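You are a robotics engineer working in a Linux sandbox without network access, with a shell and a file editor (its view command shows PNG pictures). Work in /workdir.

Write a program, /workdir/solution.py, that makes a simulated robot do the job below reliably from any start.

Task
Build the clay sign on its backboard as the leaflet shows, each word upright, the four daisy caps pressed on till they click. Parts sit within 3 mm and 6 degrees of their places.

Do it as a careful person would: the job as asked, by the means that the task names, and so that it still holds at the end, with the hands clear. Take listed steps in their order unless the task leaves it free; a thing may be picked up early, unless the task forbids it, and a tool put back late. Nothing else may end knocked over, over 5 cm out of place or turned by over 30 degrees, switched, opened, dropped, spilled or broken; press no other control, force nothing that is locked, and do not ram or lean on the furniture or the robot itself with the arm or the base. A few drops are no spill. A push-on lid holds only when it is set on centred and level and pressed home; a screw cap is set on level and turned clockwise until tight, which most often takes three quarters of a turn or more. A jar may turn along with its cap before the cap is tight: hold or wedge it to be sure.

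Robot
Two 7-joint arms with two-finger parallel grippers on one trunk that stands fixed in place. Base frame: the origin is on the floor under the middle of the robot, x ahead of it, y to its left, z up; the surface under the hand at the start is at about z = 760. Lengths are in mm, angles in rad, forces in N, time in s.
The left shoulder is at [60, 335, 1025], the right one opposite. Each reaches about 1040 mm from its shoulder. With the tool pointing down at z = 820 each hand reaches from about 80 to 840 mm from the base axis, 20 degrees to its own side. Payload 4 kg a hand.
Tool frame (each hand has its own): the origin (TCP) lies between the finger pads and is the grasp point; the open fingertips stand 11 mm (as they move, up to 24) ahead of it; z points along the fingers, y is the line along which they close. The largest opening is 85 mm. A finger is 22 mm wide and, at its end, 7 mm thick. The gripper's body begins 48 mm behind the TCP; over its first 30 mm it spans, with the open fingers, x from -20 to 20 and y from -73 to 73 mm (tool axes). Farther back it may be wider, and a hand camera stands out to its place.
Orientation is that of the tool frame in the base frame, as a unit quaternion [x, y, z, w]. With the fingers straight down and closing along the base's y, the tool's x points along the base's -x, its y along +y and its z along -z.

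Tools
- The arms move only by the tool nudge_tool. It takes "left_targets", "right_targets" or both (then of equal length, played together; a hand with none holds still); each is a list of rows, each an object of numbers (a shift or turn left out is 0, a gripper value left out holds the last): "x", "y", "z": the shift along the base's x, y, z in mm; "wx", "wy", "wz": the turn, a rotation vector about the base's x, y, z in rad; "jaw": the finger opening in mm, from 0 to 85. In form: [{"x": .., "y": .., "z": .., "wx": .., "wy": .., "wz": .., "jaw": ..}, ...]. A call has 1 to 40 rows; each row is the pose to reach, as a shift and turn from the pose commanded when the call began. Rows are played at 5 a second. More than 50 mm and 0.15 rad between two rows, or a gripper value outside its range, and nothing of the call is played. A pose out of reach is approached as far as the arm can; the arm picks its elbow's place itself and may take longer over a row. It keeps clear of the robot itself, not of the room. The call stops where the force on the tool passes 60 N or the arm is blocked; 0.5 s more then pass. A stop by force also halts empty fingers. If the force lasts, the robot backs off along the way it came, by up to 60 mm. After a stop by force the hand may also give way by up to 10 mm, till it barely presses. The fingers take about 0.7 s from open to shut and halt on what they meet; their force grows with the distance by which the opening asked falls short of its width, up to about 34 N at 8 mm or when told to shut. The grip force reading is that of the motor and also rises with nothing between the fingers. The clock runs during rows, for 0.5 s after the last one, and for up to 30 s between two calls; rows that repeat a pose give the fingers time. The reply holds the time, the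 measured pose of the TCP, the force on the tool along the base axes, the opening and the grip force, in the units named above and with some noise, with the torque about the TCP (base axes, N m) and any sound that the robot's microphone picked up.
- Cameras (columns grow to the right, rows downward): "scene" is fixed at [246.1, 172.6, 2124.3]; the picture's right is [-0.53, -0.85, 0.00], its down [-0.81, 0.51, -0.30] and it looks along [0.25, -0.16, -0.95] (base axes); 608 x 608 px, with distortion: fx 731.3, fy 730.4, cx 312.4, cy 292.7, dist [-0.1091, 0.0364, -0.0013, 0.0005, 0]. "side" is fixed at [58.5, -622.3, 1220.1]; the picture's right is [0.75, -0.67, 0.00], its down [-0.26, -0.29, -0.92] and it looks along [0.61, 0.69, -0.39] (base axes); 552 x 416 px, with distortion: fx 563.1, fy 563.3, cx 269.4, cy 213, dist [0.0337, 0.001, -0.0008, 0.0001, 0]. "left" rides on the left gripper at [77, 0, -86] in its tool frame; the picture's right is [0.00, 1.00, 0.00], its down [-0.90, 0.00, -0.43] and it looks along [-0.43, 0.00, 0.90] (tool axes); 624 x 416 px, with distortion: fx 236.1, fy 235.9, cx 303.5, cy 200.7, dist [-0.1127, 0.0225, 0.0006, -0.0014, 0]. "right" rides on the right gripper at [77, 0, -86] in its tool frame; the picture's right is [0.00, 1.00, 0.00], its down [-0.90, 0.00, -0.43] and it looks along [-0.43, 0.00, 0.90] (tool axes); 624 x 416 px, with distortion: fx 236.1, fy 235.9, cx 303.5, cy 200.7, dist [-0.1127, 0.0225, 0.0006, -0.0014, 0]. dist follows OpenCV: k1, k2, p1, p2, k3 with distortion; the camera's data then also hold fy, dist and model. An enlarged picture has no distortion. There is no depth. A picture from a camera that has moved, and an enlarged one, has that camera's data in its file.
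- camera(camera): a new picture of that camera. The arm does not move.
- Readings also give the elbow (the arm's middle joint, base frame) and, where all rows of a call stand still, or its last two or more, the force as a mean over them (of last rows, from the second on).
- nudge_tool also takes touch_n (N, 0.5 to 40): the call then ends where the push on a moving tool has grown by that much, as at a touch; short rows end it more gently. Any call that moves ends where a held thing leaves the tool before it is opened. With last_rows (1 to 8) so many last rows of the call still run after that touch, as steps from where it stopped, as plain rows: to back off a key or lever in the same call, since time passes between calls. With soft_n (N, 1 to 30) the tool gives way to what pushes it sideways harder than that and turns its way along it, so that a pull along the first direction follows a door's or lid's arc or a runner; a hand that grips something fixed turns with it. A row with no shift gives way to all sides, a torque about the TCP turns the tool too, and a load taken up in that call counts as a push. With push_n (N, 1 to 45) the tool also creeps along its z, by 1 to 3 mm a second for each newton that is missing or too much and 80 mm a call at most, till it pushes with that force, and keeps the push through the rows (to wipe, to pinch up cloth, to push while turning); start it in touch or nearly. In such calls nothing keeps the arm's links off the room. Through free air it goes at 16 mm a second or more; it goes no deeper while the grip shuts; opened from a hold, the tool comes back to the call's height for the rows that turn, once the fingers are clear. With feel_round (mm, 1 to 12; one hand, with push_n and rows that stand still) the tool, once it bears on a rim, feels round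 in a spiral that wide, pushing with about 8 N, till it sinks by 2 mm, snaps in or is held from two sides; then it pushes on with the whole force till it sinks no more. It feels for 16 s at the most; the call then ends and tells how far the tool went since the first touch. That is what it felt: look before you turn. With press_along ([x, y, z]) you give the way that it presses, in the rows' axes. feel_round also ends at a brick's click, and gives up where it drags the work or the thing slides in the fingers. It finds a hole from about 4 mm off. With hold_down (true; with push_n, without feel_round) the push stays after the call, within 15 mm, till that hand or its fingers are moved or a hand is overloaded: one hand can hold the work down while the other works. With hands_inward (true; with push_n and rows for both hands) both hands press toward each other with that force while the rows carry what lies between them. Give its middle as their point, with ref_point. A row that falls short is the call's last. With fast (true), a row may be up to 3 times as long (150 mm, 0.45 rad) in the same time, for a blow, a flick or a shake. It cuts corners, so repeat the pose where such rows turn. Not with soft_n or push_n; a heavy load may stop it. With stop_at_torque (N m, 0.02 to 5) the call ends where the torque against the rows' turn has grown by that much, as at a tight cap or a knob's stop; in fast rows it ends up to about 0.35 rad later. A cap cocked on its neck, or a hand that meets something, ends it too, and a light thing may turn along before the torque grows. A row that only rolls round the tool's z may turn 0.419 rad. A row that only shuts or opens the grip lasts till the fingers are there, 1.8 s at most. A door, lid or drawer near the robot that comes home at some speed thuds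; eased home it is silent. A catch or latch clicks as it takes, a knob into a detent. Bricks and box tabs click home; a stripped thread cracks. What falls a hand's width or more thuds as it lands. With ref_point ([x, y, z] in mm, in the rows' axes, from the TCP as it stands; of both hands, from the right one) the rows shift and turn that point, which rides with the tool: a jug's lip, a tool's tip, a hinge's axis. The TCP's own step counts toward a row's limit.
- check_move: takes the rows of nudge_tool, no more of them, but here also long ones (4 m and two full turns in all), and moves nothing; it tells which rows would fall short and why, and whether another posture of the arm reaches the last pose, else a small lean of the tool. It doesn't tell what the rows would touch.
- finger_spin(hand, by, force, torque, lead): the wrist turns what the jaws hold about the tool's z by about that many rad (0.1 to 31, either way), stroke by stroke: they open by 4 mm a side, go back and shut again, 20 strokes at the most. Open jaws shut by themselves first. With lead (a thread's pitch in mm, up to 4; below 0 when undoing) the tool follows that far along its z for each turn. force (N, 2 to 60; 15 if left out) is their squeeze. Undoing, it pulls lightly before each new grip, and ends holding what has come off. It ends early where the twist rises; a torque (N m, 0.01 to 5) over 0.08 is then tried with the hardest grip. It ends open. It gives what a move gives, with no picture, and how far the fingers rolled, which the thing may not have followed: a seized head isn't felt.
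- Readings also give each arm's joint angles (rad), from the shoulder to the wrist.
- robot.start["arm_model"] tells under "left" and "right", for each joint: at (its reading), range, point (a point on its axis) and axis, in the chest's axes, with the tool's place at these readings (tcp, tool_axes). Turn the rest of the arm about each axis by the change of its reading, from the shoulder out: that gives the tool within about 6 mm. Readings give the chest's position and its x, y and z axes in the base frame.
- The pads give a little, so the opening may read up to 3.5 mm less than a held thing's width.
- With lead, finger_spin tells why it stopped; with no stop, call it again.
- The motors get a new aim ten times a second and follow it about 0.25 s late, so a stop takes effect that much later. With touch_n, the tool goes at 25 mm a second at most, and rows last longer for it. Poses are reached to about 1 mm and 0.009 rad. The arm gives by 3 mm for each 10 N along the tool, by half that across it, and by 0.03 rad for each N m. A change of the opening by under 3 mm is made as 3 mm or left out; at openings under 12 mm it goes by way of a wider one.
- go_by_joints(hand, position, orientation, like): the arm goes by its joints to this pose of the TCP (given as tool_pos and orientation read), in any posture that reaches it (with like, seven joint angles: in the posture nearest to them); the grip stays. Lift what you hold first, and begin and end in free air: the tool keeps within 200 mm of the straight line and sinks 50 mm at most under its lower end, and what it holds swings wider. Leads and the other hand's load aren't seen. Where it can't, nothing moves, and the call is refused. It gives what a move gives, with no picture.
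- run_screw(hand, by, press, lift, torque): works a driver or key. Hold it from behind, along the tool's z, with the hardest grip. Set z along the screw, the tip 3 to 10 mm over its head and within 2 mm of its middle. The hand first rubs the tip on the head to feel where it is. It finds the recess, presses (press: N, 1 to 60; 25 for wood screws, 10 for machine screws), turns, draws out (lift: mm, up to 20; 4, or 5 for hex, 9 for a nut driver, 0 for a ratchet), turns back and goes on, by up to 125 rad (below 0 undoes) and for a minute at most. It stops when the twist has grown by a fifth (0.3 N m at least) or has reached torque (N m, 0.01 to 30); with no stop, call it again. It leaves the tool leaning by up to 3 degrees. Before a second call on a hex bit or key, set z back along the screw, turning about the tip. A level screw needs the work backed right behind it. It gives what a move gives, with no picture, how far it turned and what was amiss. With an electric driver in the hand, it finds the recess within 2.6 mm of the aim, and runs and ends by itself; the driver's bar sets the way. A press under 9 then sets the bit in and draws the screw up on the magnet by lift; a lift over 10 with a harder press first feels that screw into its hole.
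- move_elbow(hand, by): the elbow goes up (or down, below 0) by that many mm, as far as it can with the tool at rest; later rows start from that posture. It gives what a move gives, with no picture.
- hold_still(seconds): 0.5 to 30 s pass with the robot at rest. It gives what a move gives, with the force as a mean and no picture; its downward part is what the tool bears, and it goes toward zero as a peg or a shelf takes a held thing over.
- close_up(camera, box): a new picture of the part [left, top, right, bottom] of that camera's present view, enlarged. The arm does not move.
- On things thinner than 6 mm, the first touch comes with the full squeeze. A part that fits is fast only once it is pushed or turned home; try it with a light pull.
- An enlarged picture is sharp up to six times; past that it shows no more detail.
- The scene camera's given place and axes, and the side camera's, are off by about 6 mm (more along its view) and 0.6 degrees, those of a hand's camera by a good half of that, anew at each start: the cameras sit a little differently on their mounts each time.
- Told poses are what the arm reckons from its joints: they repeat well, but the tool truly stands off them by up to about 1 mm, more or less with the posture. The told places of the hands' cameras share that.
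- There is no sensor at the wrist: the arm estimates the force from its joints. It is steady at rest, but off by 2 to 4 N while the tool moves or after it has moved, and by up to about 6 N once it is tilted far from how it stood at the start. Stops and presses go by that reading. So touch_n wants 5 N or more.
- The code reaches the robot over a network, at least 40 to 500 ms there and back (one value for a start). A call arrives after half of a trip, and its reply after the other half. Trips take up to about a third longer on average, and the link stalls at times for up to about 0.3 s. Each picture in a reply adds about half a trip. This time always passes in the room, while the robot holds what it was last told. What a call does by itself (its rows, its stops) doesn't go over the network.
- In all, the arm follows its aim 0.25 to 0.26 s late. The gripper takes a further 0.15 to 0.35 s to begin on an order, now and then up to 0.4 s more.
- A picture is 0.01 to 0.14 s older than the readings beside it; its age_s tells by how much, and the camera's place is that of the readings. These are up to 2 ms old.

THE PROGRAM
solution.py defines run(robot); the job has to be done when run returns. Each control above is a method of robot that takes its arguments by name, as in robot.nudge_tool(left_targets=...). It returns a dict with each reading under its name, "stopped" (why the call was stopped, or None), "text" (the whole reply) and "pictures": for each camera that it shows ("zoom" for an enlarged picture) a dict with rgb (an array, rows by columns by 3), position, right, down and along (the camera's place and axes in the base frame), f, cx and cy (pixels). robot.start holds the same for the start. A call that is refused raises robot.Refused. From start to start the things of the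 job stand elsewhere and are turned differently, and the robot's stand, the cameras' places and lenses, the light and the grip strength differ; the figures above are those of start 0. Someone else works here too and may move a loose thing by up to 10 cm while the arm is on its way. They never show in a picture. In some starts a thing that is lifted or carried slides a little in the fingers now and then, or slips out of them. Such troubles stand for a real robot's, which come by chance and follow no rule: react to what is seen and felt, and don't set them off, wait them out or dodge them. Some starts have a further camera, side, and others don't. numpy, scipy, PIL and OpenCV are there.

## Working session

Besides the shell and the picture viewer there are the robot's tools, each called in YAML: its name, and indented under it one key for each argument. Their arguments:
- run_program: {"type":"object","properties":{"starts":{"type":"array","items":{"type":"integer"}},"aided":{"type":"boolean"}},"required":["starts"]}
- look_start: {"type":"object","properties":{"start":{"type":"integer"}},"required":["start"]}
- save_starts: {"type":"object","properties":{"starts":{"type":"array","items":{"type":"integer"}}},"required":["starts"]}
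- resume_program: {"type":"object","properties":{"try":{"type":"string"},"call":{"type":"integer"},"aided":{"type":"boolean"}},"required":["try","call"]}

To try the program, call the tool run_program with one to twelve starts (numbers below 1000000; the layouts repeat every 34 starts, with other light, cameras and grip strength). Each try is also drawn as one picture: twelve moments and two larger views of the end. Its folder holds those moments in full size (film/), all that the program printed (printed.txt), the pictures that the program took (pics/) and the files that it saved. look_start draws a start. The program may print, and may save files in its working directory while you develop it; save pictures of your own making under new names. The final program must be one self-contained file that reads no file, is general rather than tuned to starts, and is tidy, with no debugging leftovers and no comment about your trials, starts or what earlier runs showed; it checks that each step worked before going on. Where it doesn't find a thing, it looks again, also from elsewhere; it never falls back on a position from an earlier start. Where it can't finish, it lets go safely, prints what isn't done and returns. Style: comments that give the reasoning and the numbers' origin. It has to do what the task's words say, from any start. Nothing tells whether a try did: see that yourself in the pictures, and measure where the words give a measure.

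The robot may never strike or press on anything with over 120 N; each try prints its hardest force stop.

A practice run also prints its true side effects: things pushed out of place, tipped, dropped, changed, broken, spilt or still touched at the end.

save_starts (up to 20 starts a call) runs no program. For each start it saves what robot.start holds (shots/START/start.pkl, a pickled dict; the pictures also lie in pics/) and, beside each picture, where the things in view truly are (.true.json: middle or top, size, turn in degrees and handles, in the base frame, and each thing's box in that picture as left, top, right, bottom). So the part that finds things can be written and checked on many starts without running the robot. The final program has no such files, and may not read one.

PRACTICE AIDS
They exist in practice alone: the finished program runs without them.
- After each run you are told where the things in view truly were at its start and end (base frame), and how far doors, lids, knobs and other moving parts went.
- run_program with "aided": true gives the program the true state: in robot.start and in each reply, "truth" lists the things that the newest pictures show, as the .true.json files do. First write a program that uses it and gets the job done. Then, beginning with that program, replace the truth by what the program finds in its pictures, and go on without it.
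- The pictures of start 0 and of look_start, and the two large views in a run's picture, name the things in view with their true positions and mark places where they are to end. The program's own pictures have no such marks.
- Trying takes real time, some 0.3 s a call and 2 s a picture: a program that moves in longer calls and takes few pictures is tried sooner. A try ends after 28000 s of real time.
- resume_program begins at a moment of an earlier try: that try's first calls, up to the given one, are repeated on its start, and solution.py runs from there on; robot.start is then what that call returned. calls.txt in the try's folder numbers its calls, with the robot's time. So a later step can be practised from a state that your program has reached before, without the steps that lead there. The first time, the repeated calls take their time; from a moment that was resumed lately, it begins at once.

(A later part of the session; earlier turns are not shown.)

```bash
cd /workdir; cat dev/p0_head.py dev/p1_geom.py dev/p2_models.py dev/p3_grip.py
```

```text
"""Builds the clay sign: frame strips onto their pins, word tiles into the frame, caps on top.

Every part is found with the hand cameras by fitting its edges in several pictures.  A part
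that lies on its side or upside down, or out of reach of the hand that can reach its place,
is first turned or moved on the work board.  Each part is measured again in the fingers just
above its place, set down by touch, and looked at before the next one is fetched.

Lengths are in mm and angles in rad.  Poses are 4 x 4 matrices in the base frame unless a
name says otherwise.
"""
import functools
import itertools

import cv2
import numpy as np
from scipy.spatial.transform import Rotation


# ---------------------------------------------------------------------------------------------
# Poses and solids
# ---------------------------------------------------------------------------------------------

X, Y, Z = np.eye(3)
DEG = np.pi / 180


def unit(v):
    return v / np.maximum(np.linalg.norm(v, axis=-1, keepdims=True), 1e-9)


def turn(rotation_vector):
    return cv2.Rodrigues(np.asarray(rotation_vector, float))[0]


def turn_of(rotation):
    return Rotation.from_matrix(rotation).as_rotvec()


def angle_between(a, b):
    return np.arccos(np.clip(unit(a) @ unit(b), -1, 1))


def turn_onto(a, b):
    """The smallest rotation that takes direction a to direction b."""
    axis = np.cross(a, b)
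    if np.linalg.norm(axis) < 1e-9:
        axis = np.cross(a, X if abs(a[0]) < 0.9 else Y)
    return turn(unit(axis) * angle_between(a, b))


def pose(position=(0, 0, 0), rotation=np.eye(3)):
    matrix = np.eye(4)
    matrix[:3, :3], matrix[:3, 3] = rotation, position
    return matrix


def inverse(matrix):
    return pose(-matrix[:3, :3].T @ matrix[:3, 3], matrix[:3, :3].T)


def apply(matrix, points):
    return np.asarray(points, float) @ matrix[:3, :3].T + matrix[:3, 3]


def shifted(matrix, shift):
    return pose(matrix[:3, 3] + shift, matrix[:3, :3])


def twisted(matrix, twist):
    """The pose shifted by twist[:3] and turned about its own origin by twist[3:]."""
    return pose(matrix[:3, 3] + twist[:3], turn(twist[3:]) @ matrix[:3, :3])


def twist_between(a, b):
    return np.r_[b[:3, 3] - a[:3, 3], turn_of(b[:3, :3] @ a[:3, :3].T)]


def wrap(angle):
    return (angle + np.pi) % (2 * np.pi) - np.pi


class Solid:
    """A box, or a cylinder about its z, for clearance and line-of-sight tests."""

    def __init__(self, place, half, is_round=False):
        self.place, self.half, self.is_round = place, np.asarray(half, float), is_round

    @classmethod
    def between(cls, corner, opposite):
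        corner, opposite = np.asarray(corner, float), np.asarray(opposite, float)
        return cls(pose((corner + opposite) / 2), np.abs(opposite - corner) / 2)

    def moved(self, by):
        return Solid(by @ self.place, self.half, self.is_round)

    def local(self, points):
        return (points - self.place[:3, 3]) @ self.place[:3, :3]

    def distance(self, points):
        """Signed distance of points from the surface, below zero inside."""
        local = self.local(points)
        out = np.abs(local) - self.half
        if self.is_round:
            radial = np.hypot(local[..., 0], local[..., 1]) - self.half[0]
            out = np.stack([radial, out[..., 2]], -1)
        return np.linalg.norm(np.maximum(out, 0), axis=-1) + np.minimum(out.max(-1), 0)

    def hides(self, eye, points, margin=0.0):
        """Which of the points the solid, taken as a box, hides from the eye."""
        start = self.local(eye)
        ray = self.local(points) - start
        ray = np.where(np.abs(ray) < 1e-9, 1e-9, ray)
        low, high = (-self.half - margin - start) / ray, (self.half + margin - start) / ray
        enter, leave = np.minimum(low, high).max(-1), np.maximum(low, high).min(-1)
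        return (enter < leave) & (leave > 0) & (enter < 1)

    def surface(self, step):
        """Points on the surface, about step apart."""
        ticks = [np.linspace(-h, h, max(2, int(np.ceil(2 * h / step)) + 1)) for h in self.half]
        grid = np.stack(np.meshgrid(*ticks, indexing='ij'), -1).reshape(-1, 3)
        grid = grid[(np.abs(grid) > self.half - 1e-6).any(1)]
        if self.is_round:
            radius = np.maximum(np.hypot(grid[:, 0], grid[:, 1]), 1e-9)
            grid[:, :2] *= (np.abs(grid[:, :2]).max(1) / radius)[:, None]
        return apply(self.place, grid)


# ---------------------------------------------------------------------------------------------
# The things of the job.  Their sizes were measured in close-up pictures.
# ---------------------------------------------------------------------------------------------

# A picture is turned into four channels that hardly depend on exposure: log brightness, red
# over green, green over blue, and blue over red.  A cue weighs them so that the result rises
# on crossing an edge outward; a fifth entry of 1 accepts a step either way.
OFF_RED = (0, -3, 0, 0, 0)
OFF_DARK = (0.7, 0, 0, 0, 0)
OFF_GREY = (0.7, 0, 1.5, 0, 0)  # darker, but not yellow
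OFF_WHITE = (-1, 0, 0, 0, 0)
OFF_YELLOW = (0, 0, -2, 0, 0)
ONTO_MAT = (0.3, 0, 0, 4, 0)
OFF_MAT = (0, 0, 0, -3, 0)
CREASE = (1.3, 0, 0, 0, 1)
ANY_STEP = (1, 2, 2, 2, 1)


def edges(points, tangents, outward, cue):
    """Edge samples as rows of point, tangent, outward direction and cue."""
    rows = np.empty((len(points), 14))
    rows[:, :3], rows[:, 3:6], rows[:, 6:9], rows[:, 9:] = points, tangents, outward, cue
    return rows


def spaced(length, step):
    """Offsets from the middle of a length, about step apart and clear of its ends."""
    count = max(1, int(round(length / step)))
    return ((np.arange(count) + 0.5) / count - 0.5) * length


def spokes(count):
    angles = np.arange(count) * 2 * np.pi / count
    return np.c_[np.cos(angles), np.sin(angles), np.zeros(count)]


def dot(a, b):
    return (a * b).sum(-1)


def cross(a, b):
    """np.cross for the inner loops, where its overhead would dominate."""
    return a[..., [1, 2, 0]] * b[..., [2, 0, 1]] - a[..., [2, 0, 1]] * b[..., [1, 2, 0]]


class BoxEdges:
    """The twelve rounded edges of a box, as an eye sees them."""

    def __init__(self, half, rounding, step, centre=(0, 0, 0)):
        self.rounding = rounding
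        inner, axes, rows = np.asarray(half) - rounding, np.eye(3), []
        for k, sign_a, sign_b in itertools.product(range(3), (-1, 1), (-1, 1)):
            a, b = (k + 1) % 3, (k + 2) % 3
            for offset in spaced(2 * inner[k], min(step, inner[k] / 2)):
                point = (axes[k] * offset + axes[a] * sign_a * inner[a]
                         + axes[b] * sign_b * inner[b])
                rows.append([point + centre, axes[k], axes[a] * sign_a, axes[b] * sign_b])
        self.points, self.tangents, self.face_a, self.face_b = np.moveaxis(np.array(rows), 1, 0)

    def seen(self, eye, outline_cue, crease_cue=None):
        sight = unit(eye - self.points)
        facing_a, facing_b = dot(sight, self.face_a), dot(sight, self.face_b)
        corner = unit(self.face_a + self.face_b)
        across = unit(cross(sight, self.tangents))
        across *= np.sign(dot(across, corner))[:, None]
        rows = [edges(self.points + self.rounding * across, self.tangents, across,
                      outline_cue)[facing_a * facing_b < 0]]
        if crease_cue:
            # A face seen at a grazing angle is too narrow to tell its two edges apart.
            rows.append(edges(self.points + self.rounding * corner, self.tangents, across,
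                              crease_cue)[np.minimum(facing_a, facing_b) > 0.2])
        return np.vstack(rows)


def circle(centre, radius, cue, count):
    """Samples of a circle that lies square to z."""
    out = spokes(count)
    return edges(np.asarray(centre) + radius * out, cross(Z, out), out, cue)


class Turned:
    """The outline of a convex body turned about z, from its (radius, height) corners upward."""

    def __init__(self, profile, cue, count, step):
        profile = np.array(profile, float)
        run = np.diff(profile, axis=0)
        normals = np.vstack([(0, -1), unit(run[:, ::-1] * (1, -1)), (0, 1)])
        normals = normals[:, None, :1] * spokes(count) + normals[:, None, 1:] * Z
        self.below, self.above = normals[:-1].reshape(-1, 3), normals[1:].reshape(-1, 3)
        self.rims = np.vstack([circle(height * Z, radius, cue, count)
                               for radius, height in profile])
        self.rims[:, 6:9] = unit(self.below + self.above)
        self.cue, self.radius = cue, profile[:, 0].max()
        low, high = profile[profile[:, 0] == self.radius, 1]
        self.axis = np.outer(spaced(high - low, step) + (low + high) / 2, Z)

    def seen(self, eye):
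        sight = eye - self.rims[:, :3]
        rows = [self.rims[dot(sight, self.below) * dot(sight, self.above) < 0]]
        if abs(unit(eye)[2]) < 0.97:
            flank = unit(cross(Z, eye))
            rows += [edges(self.axis + self.radius * side, Z, side, self.cue)
                     for side in (flank, -flank)]
        return np.vstack(rows)


class Strip:
    """A frame strip: x along it, z along its two through-holes.  Either face may be up."""
    WIDTH, THICKNESS, HOLE_RADIUS = 14.0, 9.0, 3.0

    def __init__(self, name, length, hole_offset, step):
        self.name, self.hole_offset = name, hole_offset
        self.half = np.array([length, self.WIDTH, self.THICKNESS]) / 2
        self.solid = Solid(pose(), self.half)
        self.symmetries = [pose()] + [pose(rotation=turn(axis * np.pi)) for axis in (X, Y, Z)]
        self.box = BoxEdges(self.half, 0.3, step)
        self.holes = {face: np.vstack([circle((end * hole_offset, 0, face * self.half[2]),
                                              self.HOLE_RADIUS, OFF_DARK, 12)
                                       for end in (-1, 1)]) for face in (-1, 1)}

    def seen(self, eye):
        rows = [self.box.seen(eye, OFF_RED, CREASE)]
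        for face, holes in self.holes.items():
            rows.append(holes[unit(eye - holes[:, :3])[:, 2] * face > 0.3])
        return np.vstack(rows)


class Tile:
    """A word tile: x to the word's right, y to its top, strokes raised on the z face."""
    # The strokes of one tree character, in units of half its width and height.
    TREE = np.array([[(0, 0.98), (0, -0.98)], [(-0.92, 0.385), (0.92, 0.445)],
                     [(-0.07, 0.3), (-0.41, -0.26)], [(-0.41, -0.26), (-0.92, -0.66)],
                     [(0.07, 0.3), (0.41, -0.26)], [(0.41, -0.26), (0.92, -0.66)]])
    SIDE, THICKNESS, RELIEF = 55.2, 16.0, 1.8

    def __init__(self, name, stroke_radius, trees):
        """trees: middle and half sizes (x, y, width, height) of each tree in the word."""
        self.name, self.stroke_radius = name, stroke_radius
        self.half = np.array([self.SIDE, self.SIDE, self.THICKNESS]) / 2
        self.solid = Solid(pose(Z * self.RELIEF / 2), self.half + Z * self.RELIEF / 2)
        self.symmetries = [pose()]
        self.box = BoxEdges(self.half, 0.7, 5)
        self.strokes = np.vstack([self.TREE * tree[2:] + tree[:2] for tree in trees])
        rows = []
        for index, (start, end) in enumerate(self.strokes):
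            along = np.r_[unit(end - start), 0]
            others = np.delete(self.strokes, index, 0)
            for offset, side in itertools.product(spaced(np.linalg.norm(end - start), 4), (-1, 1)):
                point = np.r_[(start + end) / 2, self.half[2]] + along * offset
                out = side * cross(Z, along)
                # Where strokes meet there is no edge.
                if self.stroke_distance(point[:2] + out[:2] * stroke_radius,
                                        others) > stroke_radius + 0.8:
                    rows.append([point, along, out])
        self.points, self.tangents, self.outward = np.moveaxis(np.array(rows), 1, 0)

    @staticmethod
    def stroke_distance(points, strokes):
        start, run = strokes[:, 0], strokes[:, 1] - strokes[:, 0]
        offset = points[..., None, :] - start
        share = np.clip(dot(offset, run) / dot(run, run), 0, 1)
        return np.linalg.norm(offset - share[..., None] * run, axis=-1).min(-1)

    def seen(self, eye):
        sight = unit(eye - self.points)
        across = unit(cross(sight, self.tangents))
        across *= np.sign(dot(across, self.outward))[:, None]
        # A stroke is a half-sunk rod: its near edge is the line where it meets the tile.
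        across = np.where(across[:, 2:] < 0, self.outward, across)
        strokes = edges(self.points + self.stroke_radius * across, self.tangents, across, OFF_DARK)
        return np.vstack([self.box.seen(eye, ANY_STEP, CREASE), strokes[sight[:, 2] > 0.4]])


class Cap:
    """A daisy cap: z along its bore, toward the daisy; the origin is its body's middle."""
    name = 'daisy cap'
    RADIUS, BODY, RELIEF, CHAMFER = 9.05, 11.3, 1.7, 1.2
    PETALS = (7.2, 7.5)  # the radius and height of the ring of petals, where it stands out most
    EYE_RADIUS, EYE_HEIGHT, BORE_RADIUS, BORE_DEPTH = 2.9, 7.8, 2.7, 0.3

    def __init__(self):
        self.half = np.array([self.RADIUS, self.RADIUS, self.BODY / 2])
        self.solid = Solid(pose(Z * self.RELIEF / 2), self.half + Z * self.RELIEF / 2, True)
        self.symmetries = [pose(rotation=turn(Z * yaw * DEG)) for yaw in range(0, 360, 15)]
        top, face = self.half[2], self.RADIUS - self.CHAMFER
        self.outline = Turned([(face, -top), (self.RADIUS, self.CHAMFER - top),
                               (self.RADIUS, top), self.PETALS], OFF_WHITE, 32, 1.5)
        self.daisy_eye = circle(self.EYE_HEIGHT * Z, self.EYE_RADIUS, OFF_YELLOW, 20)
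        self.bore = circle((self.BORE_DEPTH - top) * Z, self.BORE_RADIUS, OFF_GREY, 16)
        self.rims = {1: circle(top * Z, self.RADIUS, CREASE, 32),
                     -1: circle((self.CHAMFER / 2 - top) * Z, (face + self.RADIUS) / 2, CREASE, 32)}

    def seen(self, eye):
        facing = unit(eye)[2]
        rows = [self.outline.seen(eye)]
        if facing > 0.3:
            rows.append(self.daisy_eye)
        if facing < -0.35:
            rows.append(self.bore)
        if abs(facing) > 0.2:
            rim = self.rims[np.sign(facing)]
            rows.append(rim[dot(unit(eye - rim[:, :3]), rim[:, 6:9]) > 0.2])
        return np.vstack(rows)


class Backboard:
    """The sign's frame: origin in the middle of its face, y toward the hangers, z up."""
    half = np.array([127.7, 55.9, 6.0])
    HANGER_X, HANGER_SIDE = 80.0, 18.0
    PITCH, ROW, SHORT_ROW = 71.5, 36.0, 17.0
    PIN_RADIUS, PIN_CHAMFER, TALL_PIN, SHORT_PIN = 2.1, 0.8, 17.1, 8.3

    def __init__(self):
        self.box = BoxEdges(self.half, 1.0, 8, -self.half[2] * Z)
        self.columns = self.PITCH * np.array([-1.5, -0.5, 0.5, 1.5])
        self.pins = [(x, y * self.ROW, self.TALL_PIN) for x in self.columns[[0, 3]]
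                     for y in (-1, 1)]
        self.pins += [(x, y * self.SHORT_ROW, self.SHORT_PIN) for x in self.columns
                      for y in (-1, 1)]
        self.pin_outlines = {height: Turned([(self.PIN_RADIUS, 0),
                                             (self.PIN_RADIUS, height - self.PIN_CHAMFER)],
                                            OFF_YELLOW, 12, 3)
                             for height in (self.TALL_PIN, self.SHORT_PIN)}
        self.hangers = [Solid(pose((x, self.half[1] + self.HANGER_SIDE / 2, -10.5)),
                              (self.HANGER_SIDE / 2 + 1,) * 2 + (1.5,))
                        for x in (-self.HANGER_X, self.HANGER_X)]
        self.solids = [Solid(pose(-self.half[2] * Z), self.half)] + self.hangers + [
            Solid(pose((x, y, height / 2)), (self.PIN_RADIUS,) * 2 + (height / 2,), True)
            for x, y, height in self.pins]

    def seen(self, eye):
        outline = self.box.seen(eye, ONTO_MAT)
        at_hanger = (outline[:, 1] > 0) & (np.abs(np.abs(outline[:, 0]) - self.HANGER_X) < 12)
        rows = [outline[~at_hanger]]
        for x, y, height in self.pins:
            rows.append(self.pin_outlines[height].seen(eye - (x, y, 0)))
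            rows[-1][:, :2] += x, y
        return np.vstack(rows)


class Mat:
    """The work board: origin in the middle of its face, x along its length."""
    half = np.array([300.0, 150.0, 4.5])
    RIM = 4.5  # the bare wood that shows round the blue-grey cover

    def __init__(self):
        self.solid = Solid(pose(-self.half[2] * Z), self.half)
        rows = []
        for k, sign in itertools.product((0, 1), (-1, 1)):
            along, out = np.eye(3)[k], sign * np.eye(3)[1 - k]
            line = np.outer(spaced(2 * self.half[k] - 20, 10), along)
            rows.append(edges(line + out * (self.half[1 - k] - self.RIM), along, out, OFF_MAT))
        self.cover = np.vstack(rows)

    def seen(self, eye):
        return self.cover


class Leaflet:
    """The standing leaflet: origin in the middle of its foot, y away from the reader."""
    WIDTH, HEIGHT, LEAN = 420.0, 297.0, 27 * DEG

    def __init__(self):
        lean = turn(-X * self.LEAN)
        self.face = lean @ -Y
        self.solid = Solid(pose(lean @ (0, 20, self.HEIGHT / 2), lean),
                           (self.WIDTH / 2, 20, self.HEIGHT / 2))
        up = lean @ Z
        # The card is thick, so its white face ends about 4 mm above the table.
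        rows = [edges(np.outer(spaced(self.WIDTH, 10), X) + 4 * up, X, -up, OFF_WHITE)]
        rows += [edges(np.outer(spaced(120, 10) + 60, up) + side * self.WIDTH / 2, up, side,
                       OFF_WHITE) for side in (-X, X)]
        self.border = np.vstack(rows)

    def seen(self, eye):
        return self.border


MAT, BACKBOARD, LEAFLET, CAP = Mat(), Backboard(), Leaflet(), Cap()
LONG_STRIP = Strip('long frame strip', 228.6, 1.5 * Backboard.PITCH, 7)
SHORT_STRIP = Strip('short frame strip', 55.8, Backboard.SHORT_ROW, 3.5)
# In the leaflet's order, which is also left to right: one tree, two trees, three trees.
TILES = [Tile('one-tree tile', 1.8, [(0, 0, 22, 22)]),
         Tile('two-tree tile', 1.35, [(-11.5, 0, 10.9, 22), (11.5, 0, 10.9, 22)]),
         Tile('three-tree tile', 1.2, [(0, 11.5, 15.3, 10.8), (-11.5, -11.5, 10.9, 10.8),
                                       (11.5, -11.5, 10.9, 10.8)])]


# ---------------------------------------------------------------------------------------------
# The gripper's shape, in the tool frame
# ---------------------------------------------------------------------------------------------

PAD_HALF_WIDTH, PAD_THICKNESS, WIDEST = 11.0, 7.5, 85.0
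FINGERS_DOWN = np.diag([-1.0, 1.0, -1.0])


def fingertip(gap):
    """How far the fingertips stand ahead of the TCP: they swing on a 57 mm link.

    The constants come from touching a flat top at openings from 0 to 85 mm.
    """
    return np.sqrt(57.15 ** 2 - ((gap - 12) / 2) ** 2) - 32.8


def finger_solids(gap, opened=None):
    """Pad, pad's back and knuckle of both fingers; with opened, all they sweep in opening."""
    tip, inner, outer = fingertip(gap), gap / 2, max(gap, opened or 0) / 2 + PAD_THICKNESS
    return [Solid.between((-width, side * inner, tip - back), (width, side * reach, tip - front))
            for width, reach, front, back in ((PAD_HALF_WIDTH, outer, 0, 38),
                                              (8, outer + 6, 6.5, 38), (14, outer + 20, 36, 62))
            for side in (-1, 1)]


LINKS = Solid.between((-20, -73, -78), (20, 73, -44))
PALM = Solid.between((-38, -65, -145), (38, 65, -78))
HAND_CAMERA = Solid.between((38, -26, -128), (103, 26, -68))
WRIST = Solid(pose((0, 0, -250)), (60, 60, 105), True)

HAND_POINTS = np.vstack([solid.surface(18) for solid in (LINKS, PALM, HAND_CAMERA)]
                        + [WRIST.surface(40)])


@functools.lru_cache(maxsize=None)
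def gripper_points(gap, opened=None):
    """Points on the gripper's outside, close enough near the tips that no pin slips between."""
    solids = finger_solids(gap, opened)
    pads = np.vstack([solid.surface(2.8) for solid in solids[:2]])
    return np.vstack([pads[pads[:, 2] > fingertip(gap) - 14], HAND_POINTS]
                     + [solid.surface(8) for solid in solids])


def clearance(points, solids, enough=15.0):
    """The least distance from the points to the solids, counted up to enough."""
    least = enough
    low, high = points.min(0), points.max(0)
    for solid in solids:
        extent = np.abs(solid.place[:3, :3]) @ solid.half + least
        centre = solid.place[:3, 3]
        if (centre - extent < high).all() and (centre + extent > low).all():
            near = points[points[:, 2] < centre[2] + extent[2]]
            if len(near):
                least = min(least, solid.distance(near).min())
    return least
```

```bash
cd /workdir; cat dev/p4_vision.py dev/p5_scene.py dev/p6_parts.py
```

```text
# ---------------------------------------------------------------------------------------------
# Pictures, and fitting a thing's edges to them
# ---------------------------------------------------------------------------------------------

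class View:
    """A picture with its camera's place.  tool and gap tell where the own fingers are in it."""

    def __init__(self, picture, tool, gap, correction=np.eye(4)):
        self.told = pose(picture['position'], Rotation.from_matrix(
            np.c_[picture['right'], picture['down'], picture['along']]).as_matrix())
        self.camera = self.told @ correction
        self.focal = np.array([picture['f'], picture.get('fy', picture['f'])])
        self.centre = np.array([picture['cx'], picture['cy']])
        self.distortion = picture.get('dist')
        self.rgb = cv2.GaussianBlur(np.asarray(picture['rgb'], np.float32), (0, 0), 0.6)
        self.size = np.array(self.rgb.shape[1::-1])
        self.tool = tool
        self.cover = None  # the channels of the work board's cover in this picture
        self.gripper = [solid.moved(tool) for solid in finger_solids(gap) + [LINKS]]
        red, green, blue = np.moveaxis(self.rgb, 2, 0)
        # The added constants keep the grain of dark areas from looking like colour.
        self.channels = np.dstack([np.log((red + green + blue) / 3 + 15),
                                   (red - green) / (red + green + 25),
                                   (green - blue) / (green + blue + 25),
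                                   (blue - red) / (blue + red + 25)])

    @property
    def eye(self):
        return self.camera[:3, 3]

    def project(self, points):
        local = (points - self.eye) @ self.camera[:3, :3]
        flat = local[..., :2] / np.maximum(local[..., 2:], 1e-3)
        if self.distortion is not None:
            square = dot(flat, flat)[..., None]
            flat = flat * (1 + self.distortion[0] * square + self.distortion[1] * square ** 2)
        return flat * self.focal + self.centre

    def ray(self, pixel):
        """The line of sight through a pixel of an undistorted picture."""
        return unit(self.camera[:3, :3] @ np.r_[(pixel - self.centre) / self.focal, 1])

    def shows(self, points, hidden_by=(), margin=0.7):
        pixels = self.project(points)
        shown = ((pixels > 2) & (pixels < self.size - 3)).all(-1)
        for solid in itertools.chain(self.gripper, hidden_by):
            shown &= ~solid.hides(self.eye, points, margin)
        return shown

    def sample(self, image, points):
        """The image's values where a 2-D array of points appears."""
        pixels = np.clip(self.project(points), -1e4, 1e4).astype(np.float32)
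        return cv2.remap(image, pixels, None, cv2.INTER_LINEAR, borderMode=cv2.BORDER_REPLICATE)


FULL_CONTRAST = 0.12  # a step in a cue that counts as a sure edge; grain stays under a third


def match_edges(model, place, view, reach, hidden_by):
    """Looks across each visible edge sample, up to reach, for the step that its cue describes.

    Returns the samples, the directions searched, the offsets found, how sure each is (0 to 1),
    and the size of a pixel at each sample.
    """
    rows = model.seen((view.eye - place[:3, 3]) @ place[:3, :3])
    points = apply(place, rows[:, :3])
    shown = view.shows(points, hidden_by)
    rows, points = rows[shown], points[shown]
    if not len(rows):
        return points, points, np.zeros(0), np.zeros(0), np.zeros(0)
    sight = points - view.eye
    across = unit(cross(sight, rows[:, 3:6] @ place[:3, :3].T))
    across *= np.sign(dot(across, rows[:, 6:9] @ place[:3, :3].T))[:, None]
    pixel = (sight @ view.camera[:3, 2]) / view.focal[0]
    step = max(reach / 10, 0.8 * float(np.median(pixel)))
    count = int(np.ceil(reach / step)) + 2
    offsets = np.arange(-count, count + 1) * step
    profile = view.sample(view.channels, points[:, None] + across[:, None] * offsets[:, None])
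    change = (profile[:, 2:] - profile[:, :-2]) * rows[:, None, 9:13]
    rise = np.where(rows[:, 13:], np.sqrt(dot(change, change)), change.sum(-1))
    middle = rise[:, 1:-1]
    peaks = np.where((middle >= rise[:, :-2]) & (middle >= rise[:, 2:]), np.maximum(middle, 0), 0)
    # A near step wins over a far one unless that is much stronger.
    best = (np.sqrt(peaks) * np.exp(-0.5 * (offsets[2:-2] / reach) ** 2)).argmax(1)
    sure = np.clip(peaks[np.arange(len(rows)), best] / FULL_CONTRAST, 0, 1)
    # Ratios and logarithms pull a blurred step toward its dark side, so it is pinned down
    # as the centre of the change in the plain colours.
    near = offsets[2:-2][best, None] + np.arange(-3, 4) * step
    colours = view.sample(view.rgb, points[:, None] + across[:, None] * near[..., None])
    slope = dot(np.diff(colours, axis=1), unit(colours[:, 4:5] - colours[:, 2:3]))
    weight = np.maximum(slope, 1e-3) ** 2
    found = dot(weight, near[:, 1:] - step / 2) / weight.sum(1)
    return points, across, found, sure, pixel


def edge_equations(match, reach, centre):
    """Weighted equations for a twist about centre that lays the samples on the steps found."""
    points, across, offsets, sure, pixel = match
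    # Neighbouring samples share their errors, so each counts as no better than 0.25 mm.
    weight = sure / np.hypot(0.25, pixel) / np.sqrt(1 + (offsets / (0.4 * reach)) ** 2)
    return np.c_[across, cross(points - centre, across)] * weight[:, None], offsets * weight


# Spreads (mm, rad) within which a fit may move a pose: three shifts, then three turns.
FREE = np.array([20, 20, 20, 0.7, 0.7, 0.7])
ON_ITS_LEVEL = np.array([20, 20, 0.01, 1e-4, 1e-4, 0.7])
FIXED = np.full(6, 1e-4)
# Search ranges (mm) of a fit's successive rounds.
COARSE, FINE = (4, 3, 2, 1.5, 1, 0.7), (1.5, 1, 0.7, 0.6)


def fit(model, place, views, reaches=COARSE, spread=FREE, hidden_by=(), expected=None,
        axes=np.eye(3)):
    """Refines a pose by its edges.  Returns it with the share of edges that the views confirm.

    The pose is held to the expected one, or else the given one, by spreads along the axes.
    """
    expected = place if expected is None else expected
    both = np.kron(np.eye(2), axes)
    stiffness = both @ np.diag(np.asarray(spread) ** -2.0) @ both.T
    agreement = np.zeros(1)
    for reach in reaches:
        matches = [match_edges(model, place, view, reach, hidden_by) for view in views]
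        match = [np.concatenate(column) for column in zip(*matches)]
        if len(match[0]) < 12:
            return place, 0.0
        left, right = edge_equations(match, reach, place[:3, 3])
        twist = np.linalg.solve(left.T @ left + stiffness,
                                left.T @ right + stiffness @ twist_between(place, expected))
        place = twisted(place, twist)
        points, across, offsets, sure, pixel = match
        agreement = sure * np.exp(-0.5 * (offsets / np.hypot(0.4, pixel)) ** 2)
    return place, float(agreement.mean())


def best_fit(model, guesses, *how, **options):
    """The best of the fits that begin at each of the guesses."""
    return max((fit(model, guess, *how, **options) for guess in guesses), key=lambda pair: pair[1])


def calibrate(views, board, hidden_by=()):
    """Finds how the camera truly sits on the hand, from views of the backboard.

    The board's height, known by touch, and its level fix what turns about the vertical leave
    open.  Each view gets a small correction of its own for the arm's error in that posture.
    Returns the camera's correction and the board's pose.
    """
    spread = np.r_[[20, 20, 0.1, 5e-4, 5e-4, 0.5], [4] * 3, [0.01] * 3,
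                   np.tile([0.3] * 3 + [7e-4] * 3, len(views))]
    state = np.zeros(len(spread))
    for reach in (7, 6, 5, 4, 3, 2, 1.5, 1, 0.7, 0.7):
        place, correction = twisted(board, state[:6]), twisted(pose(), state[6:12])
        normal, target = np.diag(spread ** -2.0), -state / spread ** 2
        for index, view in enumerate(views):
            own = slice(12 + 6 * index, 18 + 6 * index)
            view.camera = twisted(view.told @ correction, state[own])
            match = match_edges(BACKBOARD, place, view, reach, hidden_by)
            on_board, right = edge_equations(match, reach, place[:3, 3])
            on_camera = -edge_equations(match, reach, view.eye)[0]
            left = np.zeros((len(right), len(state)))
            left[:, :6], left[:, own] = on_board, on_camera
            left[:, 6:12] = on_camera @ np.kron(np.eye(2), view.told[:3, :3])
            normal += left.T @ left
            target += left.T @ right
        state += np.linalg.solve(normal, target)
    return twisted(pose(), state[6:12]), twisted(board, state[:6])


# ---------------------------------------------------------------------------------------------
# Finding things roughly, in pictures redrawn as seen from straight above
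# ---------------------------------------------------------------------------------------------

TABLE_Z = 760.0  # given by the task; touches correct it

# Colour casts differ between cameras, but a surface's channels less those of the work board's
# cover hardly do.  The colours below are such differences.
WOOD_COLOUR = np.array([0.09, 0.02, -0.11])


def level_grid(low, high, z, step):
    """Points of a level rectangle; rows run along the base's y, columns along its x."""
    x, y = np.meshgrid(np.arange(low[0], high[0], step), np.arange(low[1], high[1], step))
    return np.dstack([x, y, np.full_like(x, z)])


def from_above(view, grid, hidden_by=()):
    """The view's channels at the points of a grid, and which of the points it shows.

    A point is also left out where one of the solids shows just behind it.
    """
    shown = view.shows(grid, [PALM.moved(view.tool)], margin=4)
    behind = grid[shown] + 30 * unit(grid[shown] - view.eye)
    shown[shown] = ~np.any([np.zeros(len(behind), bool)]
                           + [solid.hides(view.eye, behind, 1.5) for solid in hidden_by], 0)
    return view.sample(view.channels, grid), shown


def ramp(values, low, high):
    return np.clip((values - low) / (high - low), 0, 1)


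def cover_colour(view, grid, percentile):
    """The channels of the work board's cover: the grid's bluest area, past the percentile."""
    channels, shown = from_above(view, grid)
    if shown.sum() < 30:
        return None
    blueness = cv2.blur(channels[..., 3], (5, 5))
    bluest = shown & (blueness >= np.percentile(blueness[shown], percentile))
    return np.median(channels[bluest], axis=0)


def like_cover(relative, step):
    return ramp(np.linalg.norm(relative[..., 1:], axis=-1), 0.09, 0.04)


def like_wood(relative, step):
    return (ramp(np.linalg.norm(relative[..., 1:] - WOOD_COLOUR, axis=-1), 0.09, 0.05)
            * ramp(relative[..., 0], 0.3, 0.15))


def like_paper(relative, step):
    return ramp(relative[..., 0], 0.1, 0.3) * ramp(relative[..., 2], 0.09, 0.05)


def like_terracotta(relative, step):
    return ramp(relative[..., 1], 0.19, 0.26)


def like_white_spot(relative, step):
    """Bright, colourless, richer in blue than the surroundings, and no wider than a cap."""
    blue = np.float32(relative[..., 0] - relative[..., 2] + relative[..., 3] / 2)
    window = np.ones((int(26 / step) | 1,) * 2, np.uint8)
    ground = cv2.morphologyEx(cv2.medianBlur(blue, 3), cv2.MORPH_OPEN, window)
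    return (ramp(blue - ground, 0.2, 0.4) * ramp(relative[..., 0], 0, 0.25)
            * ramp(np.abs(relative[..., 1] - 0.06), 0.12, 0.07))


def like_stroke(relative, step):
    """A thin dark line on a ground that is brighter than the cover."""
    brightness = np.float32(relative[..., 0])
    ground = cv2.morphologyEx(brightness, cv2.MORPH_CLOSE, np.ones((int(7 / step) | 1,) * 2))
    return ramp(ground - brightness, 0.1, 0.3) * ramp(ground, -0.2, 0)


def rectangle(half, band, open_top=False):
    """A pattern: where a rectangle's colour should be, and the band where it should not."""
    def masks(u, v):
        out = np.maximum(np.abs(u) - half[0], np.abs(v) - half[1])
        return out < 0, (out > band / 4) & (out < band) & ((v < half[1]) | (not open_top))
    return masks, np.hypot(*half[:2]) + band


def disc(radius, band):
    def masks(u, v):
        out = np.hypot(u, v) - radius
        return out < -1, (out > band / 3) & (out < band)
    return masks, radius + band


def word(tile):
    def masks(u, v):
        away = tile.stroke_distance(np.dstack([u, v]), tile.strokes) - tile.stroke_radius
        return away < 0, (away > 1.3) & (np.maximum(np.abs(u), np.abs(v)) < tile.half[0] - 2)
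    return masks, np.hypot(*tile.half[:2])


def match_pattern(views, likeness, pattern, grid, yaws, hidden_by=()):
    """For each point of the grid, how well the pattern fits there (up to 1) and at which yaw."""
    step, (masks, radius) = grid[0, 1, 0] - grid[0, 0, 0], pattern
    liking, shown = np.zeros((2,) + grid.shape[:2], np.float32)
    for view in views:
        channels, seen = from_above(view, grid, hidden_by)
        liking += seen * likeness(channels - view.cover, step)
        shown += seen
    liking, shown = liking / np.maximum(shown, 1), np.minimum(shown, 1)
    count = int(radius / step) + 1
    x, y = np.meshgrid(*[np.arange(-count, count + 1) * step] * 2)

    def under(mask):
        kernel = (mask / mask.sum()).astype(np.float32)
        return (cv2.filter2D(image, -1, kernel, borderType=cv2.BORDER_CONSTANT)
                for image in (liking, shown))

    scores = []
    for yaw in yaws:
        inside, outside = masks(x * np.cos(yaw) + y * np.sin(yaw),
                                y * np.cos(yaw) - x * np.sin(yaw))
        (found, seen), (stray, seen_round) = under(inside), under(outside)
        # A thing may be partly hidden; a hidden surrounding counts neither for nor against it.
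        scores.append(found / np.maximum(seen, 0.7)
                      - (stray + 0.15 * (1 - seen_round)) / (0.3 + 0.7 * seen_round))
    return np.max(scores, 0), np.asarray(yaws)[np.argmax(scores, 0)]


def peaks(grid, score, yaw, least, apart):
    """The score's peaks as (score, pose), best first, no two of them nearer than apart."""
    found = []
    while score.max() > least:
        spot = np.unravel_index(score.argmax(), score.shape)
        found.append((float(score[spot]), pose(grid[spot], turn(Z * yaw[spot]))))
        offset = apply(inverse(found[-1][1]), grid)[..., :2]
        score = np.where((np.abs(offset) < apart).all(-1), 0, score)
    return found


def best_match(views, likeness, pattern, grid, yaws, allowed=True):
    score, yaw = match_pattern(views, likeness, pattern, grid, yaws)
    found = peaks(grid, score * allowed, yaw, 0.25, np.inf)
    return found[0][1] if found else None


WIDE = (14, 10, 7, 5, 4)  # search ranges that allow for cameras not yet calibrated


def find_boards(views):
    """Rough poses of the work board and the backboard from wide views, or None."""
    half_turn = np.arange(0, 180, 3) * DEG
    grid = level_grid((200, -600), (1050, 600), TABLE_Z + 2 * MAT.half[2], 4.0)
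    for view in views:
        view.cover = cover_colour(view, grid, 92)
    mat = best_match(views, like_cover, rectangle(MAT.half, 22), grid, half_turn)
    if mat is None:
        return None
    mat, _ = fit(MAT, mat, views, WIDE, ON_ITS_LEVEL)
    if mat[0, 1] < 0:  # its y is to point away from the robot
        mat = mat @ pose(rotation=turn(Z * np.pi))
    on_mat = (np.abs(apply(inverse(mat), grid)[..., :2]) < MAT.half[:2]).all(-1)
    board = best_match(views, like_wood, rectangle(BACKBOARD.half, 22),
                       grid + Z * 2 * BACKBOARD.half[2], half_turn, on_mat)
    if board is None:
        return None
    return mat, with_hangers_up(views, fit(BACKBOARD, board, views, WIDE, ON_ITS_LEVEL)[0])


def with_hangers_up(views, board):
    """The backboard's pose, turned so that its y points to the brass hangers: the sign's top."""
    y = BACKBOARD.half[1] + BACKBOARD.HANGER_SIDE / 2
    evidence = 0.0
    for view, end, side in itertools.product(views, (-1, 1), (-1, 1)):
        spot = apply(board, 6 * spokes(8) + (end * BACKBOARD.HANGER_X, side * y, -9))
        beside = apply(board, 3 * spokes(8) + (end * (BACKBOARD.HANGER_X - 25), side * y, -9))
        if view.shows(np.vstack([spot, beside])).all():
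            blueness = view.sample(view.channels, np.array([beside, spot]))[..., 3].mean(1)
            evidence += side * np.clip(blueness[0] - blueness[1], 0, 0.15)
    return board if evidence >= 0 else board @ pose(rotation=turn(Z * np.pi))


def find_leaflet(views, mat):
    """The leaflet's pose, from the white band along its foot beyond the work board, or None."""
    middle, band = apply(mat, (0, MAT.half[1] + 60, -2 * MAT.half[2])), 20
    grid = level_grid(middle - 450, middle + 450, middle[2], 4.0)
    along, beyond = np.moveaxis(apply(inverse(mat), grid)[..., :2] - (0, MAT.half[1]), -1, 0)
    leaflet = best_match(views, like_paper, rectangle((LEAFLET.WIDTH / 2, band), 22, True), grid,
                         np.arctan2(mat[1, 0], mat[0, 0]) + np.arange(-16, 17, 2) * DEG,
                         (beyond > band) & (beyond < 130) & (np.abs(along) < 250))
    if leaflet is None:
        return None
    leaflet, score = fit(LEAFLET, leaflet @ pose(-Y * band), views, WIDE + COARSE, ON_ITS_LEVEL)
    return leaflet if score > 0.3 else None

# ---------------------------------------------------------------------------------------------
# Finding and measuring the loose parts
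# ---------------------------------------------------------------------------------------------

# For each kind of part: its likeness, its pattern, the yaws to try, the grid's step, the least
# score, and the height over its ground at which it shows best.
SEARCHES = {LONG_STRIP: (like_terracotta, rectangle(LONG_STRIP.half, 14),
                         np.arange(0, 180, 3) * DEG, 3.0, 0.62, 7),
            SHORT_STRIP: (like_terracotta, rectangle(SHORT_STRIP.half, 14),
                          np.arange(0, 180, 10) * DEG, 2.0, 0.5, 7),
            CAP: (like_white_spot, disc(CAP.RADIUS, 10), [0.0], 1.3, 0.4, 7)}
SEARCHES.update({tile: (like_stroke, word(tile), np.arange(0, 360, 6) * DEG, 1.2, 0.42, 16)
                 for tile in TILES})


def spot_parts(view, model, middle, radius, hidden_by):
    """Where the view shows parts of one kind round a point of their ground, as (score, pose)."""
    likeness, pattern, yaws, step, least, height = SEARCHES[model]
    reach = radius + pattern[1]
    grid = level_grid(middle - reach, middle + reach, middle[2] + height, step)
    score, yaw = match_pattern([view], likeness, pattern, grid, yaws, hidden_by)
    score *= (np.abs(grid - middle)[..., :2] < radius).all(-1)
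    return peaks(grid, score, yaw, least, model.half[:2] * 2 - 2)


class Part:
    """A part and its pose; doubt is how far its true outline may lie outside that pose's."""

    def __init__(self, model, place, doubt):
        self.model, self.place, self.doubt = model, place, doubt

    @property
    def position(self):
        return self.place[:3, 3]

    @property
    def solid(self):
        solid = self.model.solid.moved(self.place)
        return Solid(solid.place, solid.half + self.doubt, solid.is_round)


def spot_kind(view, kind, middle, radius, hidden_by):
    """Like spot_parts, but gives (score, model, pose) and takes any tile for all three."""
    if kind not in TILES:
        return [(score, kind, place)
                for score, place in spot_parts(view, kind, middle, radius, hidden_by)]
    # Words are matched only where strokes lie thick, which saves much time.
    grid = level_grid(middle - radius, middle + radius, middle[2] + kind.THICKNESS, 1.5)
    score, yaw = match_pattern([view], like_stroke, disc(22, 16), grid, [0.0], hidden_by)
    found = []
    for _, near in peaks(grid, score, yaw, 0.1, 40):
        ground = near[:3, 3] - Z * kind.THICKNESS
        words = [(score, tile, place) for tile in TILES
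                 for score, place in spot_parts(view, tile, ground, 14, hidden_by)]
        found += sorted(words, key=lambda entry: entry[0])[-1:]
    return found


def sightings(view, kind, middle, radius, supports, hidden_by):
    """Parts of one kind as (merit, part), each slid along the line of sight onto its support."""
    found = []
    for score, model, place in spot_kind(view, kind, middle, radius, hidden_by):
        ray = unit(place[:3, 3] - view.eye)
        feet = place[:3, 3] - Z * SEARCHES[model][5] + np.outer(np.arange(-40, 40), ray / -ray[2])
        landed = np.min([solid.distance(feet) for solid in supports], 0) < 0.5
        place = pose(feet[landed.argmax()] + Z * model.half[2], place[:3, :3])
        # The steeper the view, the less an error in height shifts the place.
        found.append((score - 0.3 * ray[2], Part(model, place, 5)))
    return found


def crossing(views, points):
    """Where the lines of sight to the points come closest, held lightly to the points' mean."""
    normal, target = 0.01 * np.eye(3), 0.01 * np.mean(points, 0)
    for view, point in zip(views, points):
        ray = unit(point - view.eye)
        across = np.eye(3) - np.outer(ray, ray)
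        normal, target = normal + across, target + across @ point
    return np.linalg.solve(normal, target)


def attitudes(model):
    """First guesses at how a part may lie, as turns from lying flat at the yaw it shows."""
    if model is CAP:
        return [turn(axis * tilt * DEG) for tilt in (0, 35, 90, 145, 180)
                for axis in spokes(1 if tilt % 180 == 0 else 12 if tilt == 90 else 6)]
    if model is SHORT_STRIP:
        return [turn(Y * pitch * DEG) @ turn(X * roll * DEG)
                for pitch in (0, -15, 15) for roll in range(-60, 91, 30)]
    if model is LONG_STRIP:
        return [turn(Y * pitch * DEG) @ turn(X * roll * DEG)
                for pitch in (0, -4, 4) for roll in (0, -35, 35, 90)]
    return [np.eye(3)] + [turn(axis * 14 * DEG) for axis in spokes(6)]


def daisy_evidence(place, views):
    """Above zero if the views show the daisy's yellow eye at the pose's upper end, or show the
    lower end without it; below zero the other way round."""
    evidence = 0.0
    for view, end in itertools.product(views, (-1, 1)):
        spot = apply(place, [radius * spokes(8) + end * height * Z
                             for radius in (0.5, 2) for height in (6, 8)])
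        facing = end * unit(view.eye - place[:3, 3]) @ place[:3, 2]
        if facing > -0.2 and view.shows(spot).all():
            yellow = ramp(view.sample(view.channels, spot)[..., 2].max() - view.cover[2], 0.2, 0.35)
            evidence += end * (yellow - (1 - yellow) * ramp(facing, 0.1, 0.4))
    return evidence


def measure(model, views, near, hidden_by):
    """The pose of the part that the views show about a point, and its score."""
    seen = []
    for view in views:
        found = spot_parts(view, model, near - Z * model.half[2], 26, hidden_by)
        if found:
            seen.append((view, min((place for _, place in found),
                                   key=lambda place: np.linalg.norm(place[:3, 3] - near))))
    if not seen:
        return None, 0.0
    centre = crossing([view for view, _ in seen], [place[:3, 3] for _, place in seen])
    if model in TILES:  # what was sighted is the word on its face
        centre = centre - Z * model.half[2]
    steepest = max(seen, key=lambda pair: unit(pair[0].eye - centre)[2])[1]
    tries = [fit(model, pose(centre, steepest[:3, :3] @ attitude), views, (4, 3, 2, 1.5),
                 hidden_by=hidden_by) for attitude in attitudes(model)]
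    places = [place for place, _ in sorted(tries, key=lambda pair: -pair[1])[:5]]
    if model is CAP:  # its outline is much the same either way up, so the colour decides
        places = [place if daisy_evidence(place, views) > 0
                  else place @ pose(rotation=turn(X * np.pi)) for place in places]
    elif model not in TILES:  # a strip's long edges fit as well wherever its ends are put
        places += [places[0] @ pose(X * shift) for shift in range(-20, 21, 4)]
    place, score = best_fit(model, places, views, (2, 1.5) + FINE, hidden_by=hidden_by)
    if model is CAP:  # its turn about the bore is free; a level y is the handiest
        level = unit(np.cross(Z, place[:3, 2] + 1e-6 * X))
        place[:3, :2] = np.c_[np.cross(level, place[:3, 2]), level]
    return place, score
```

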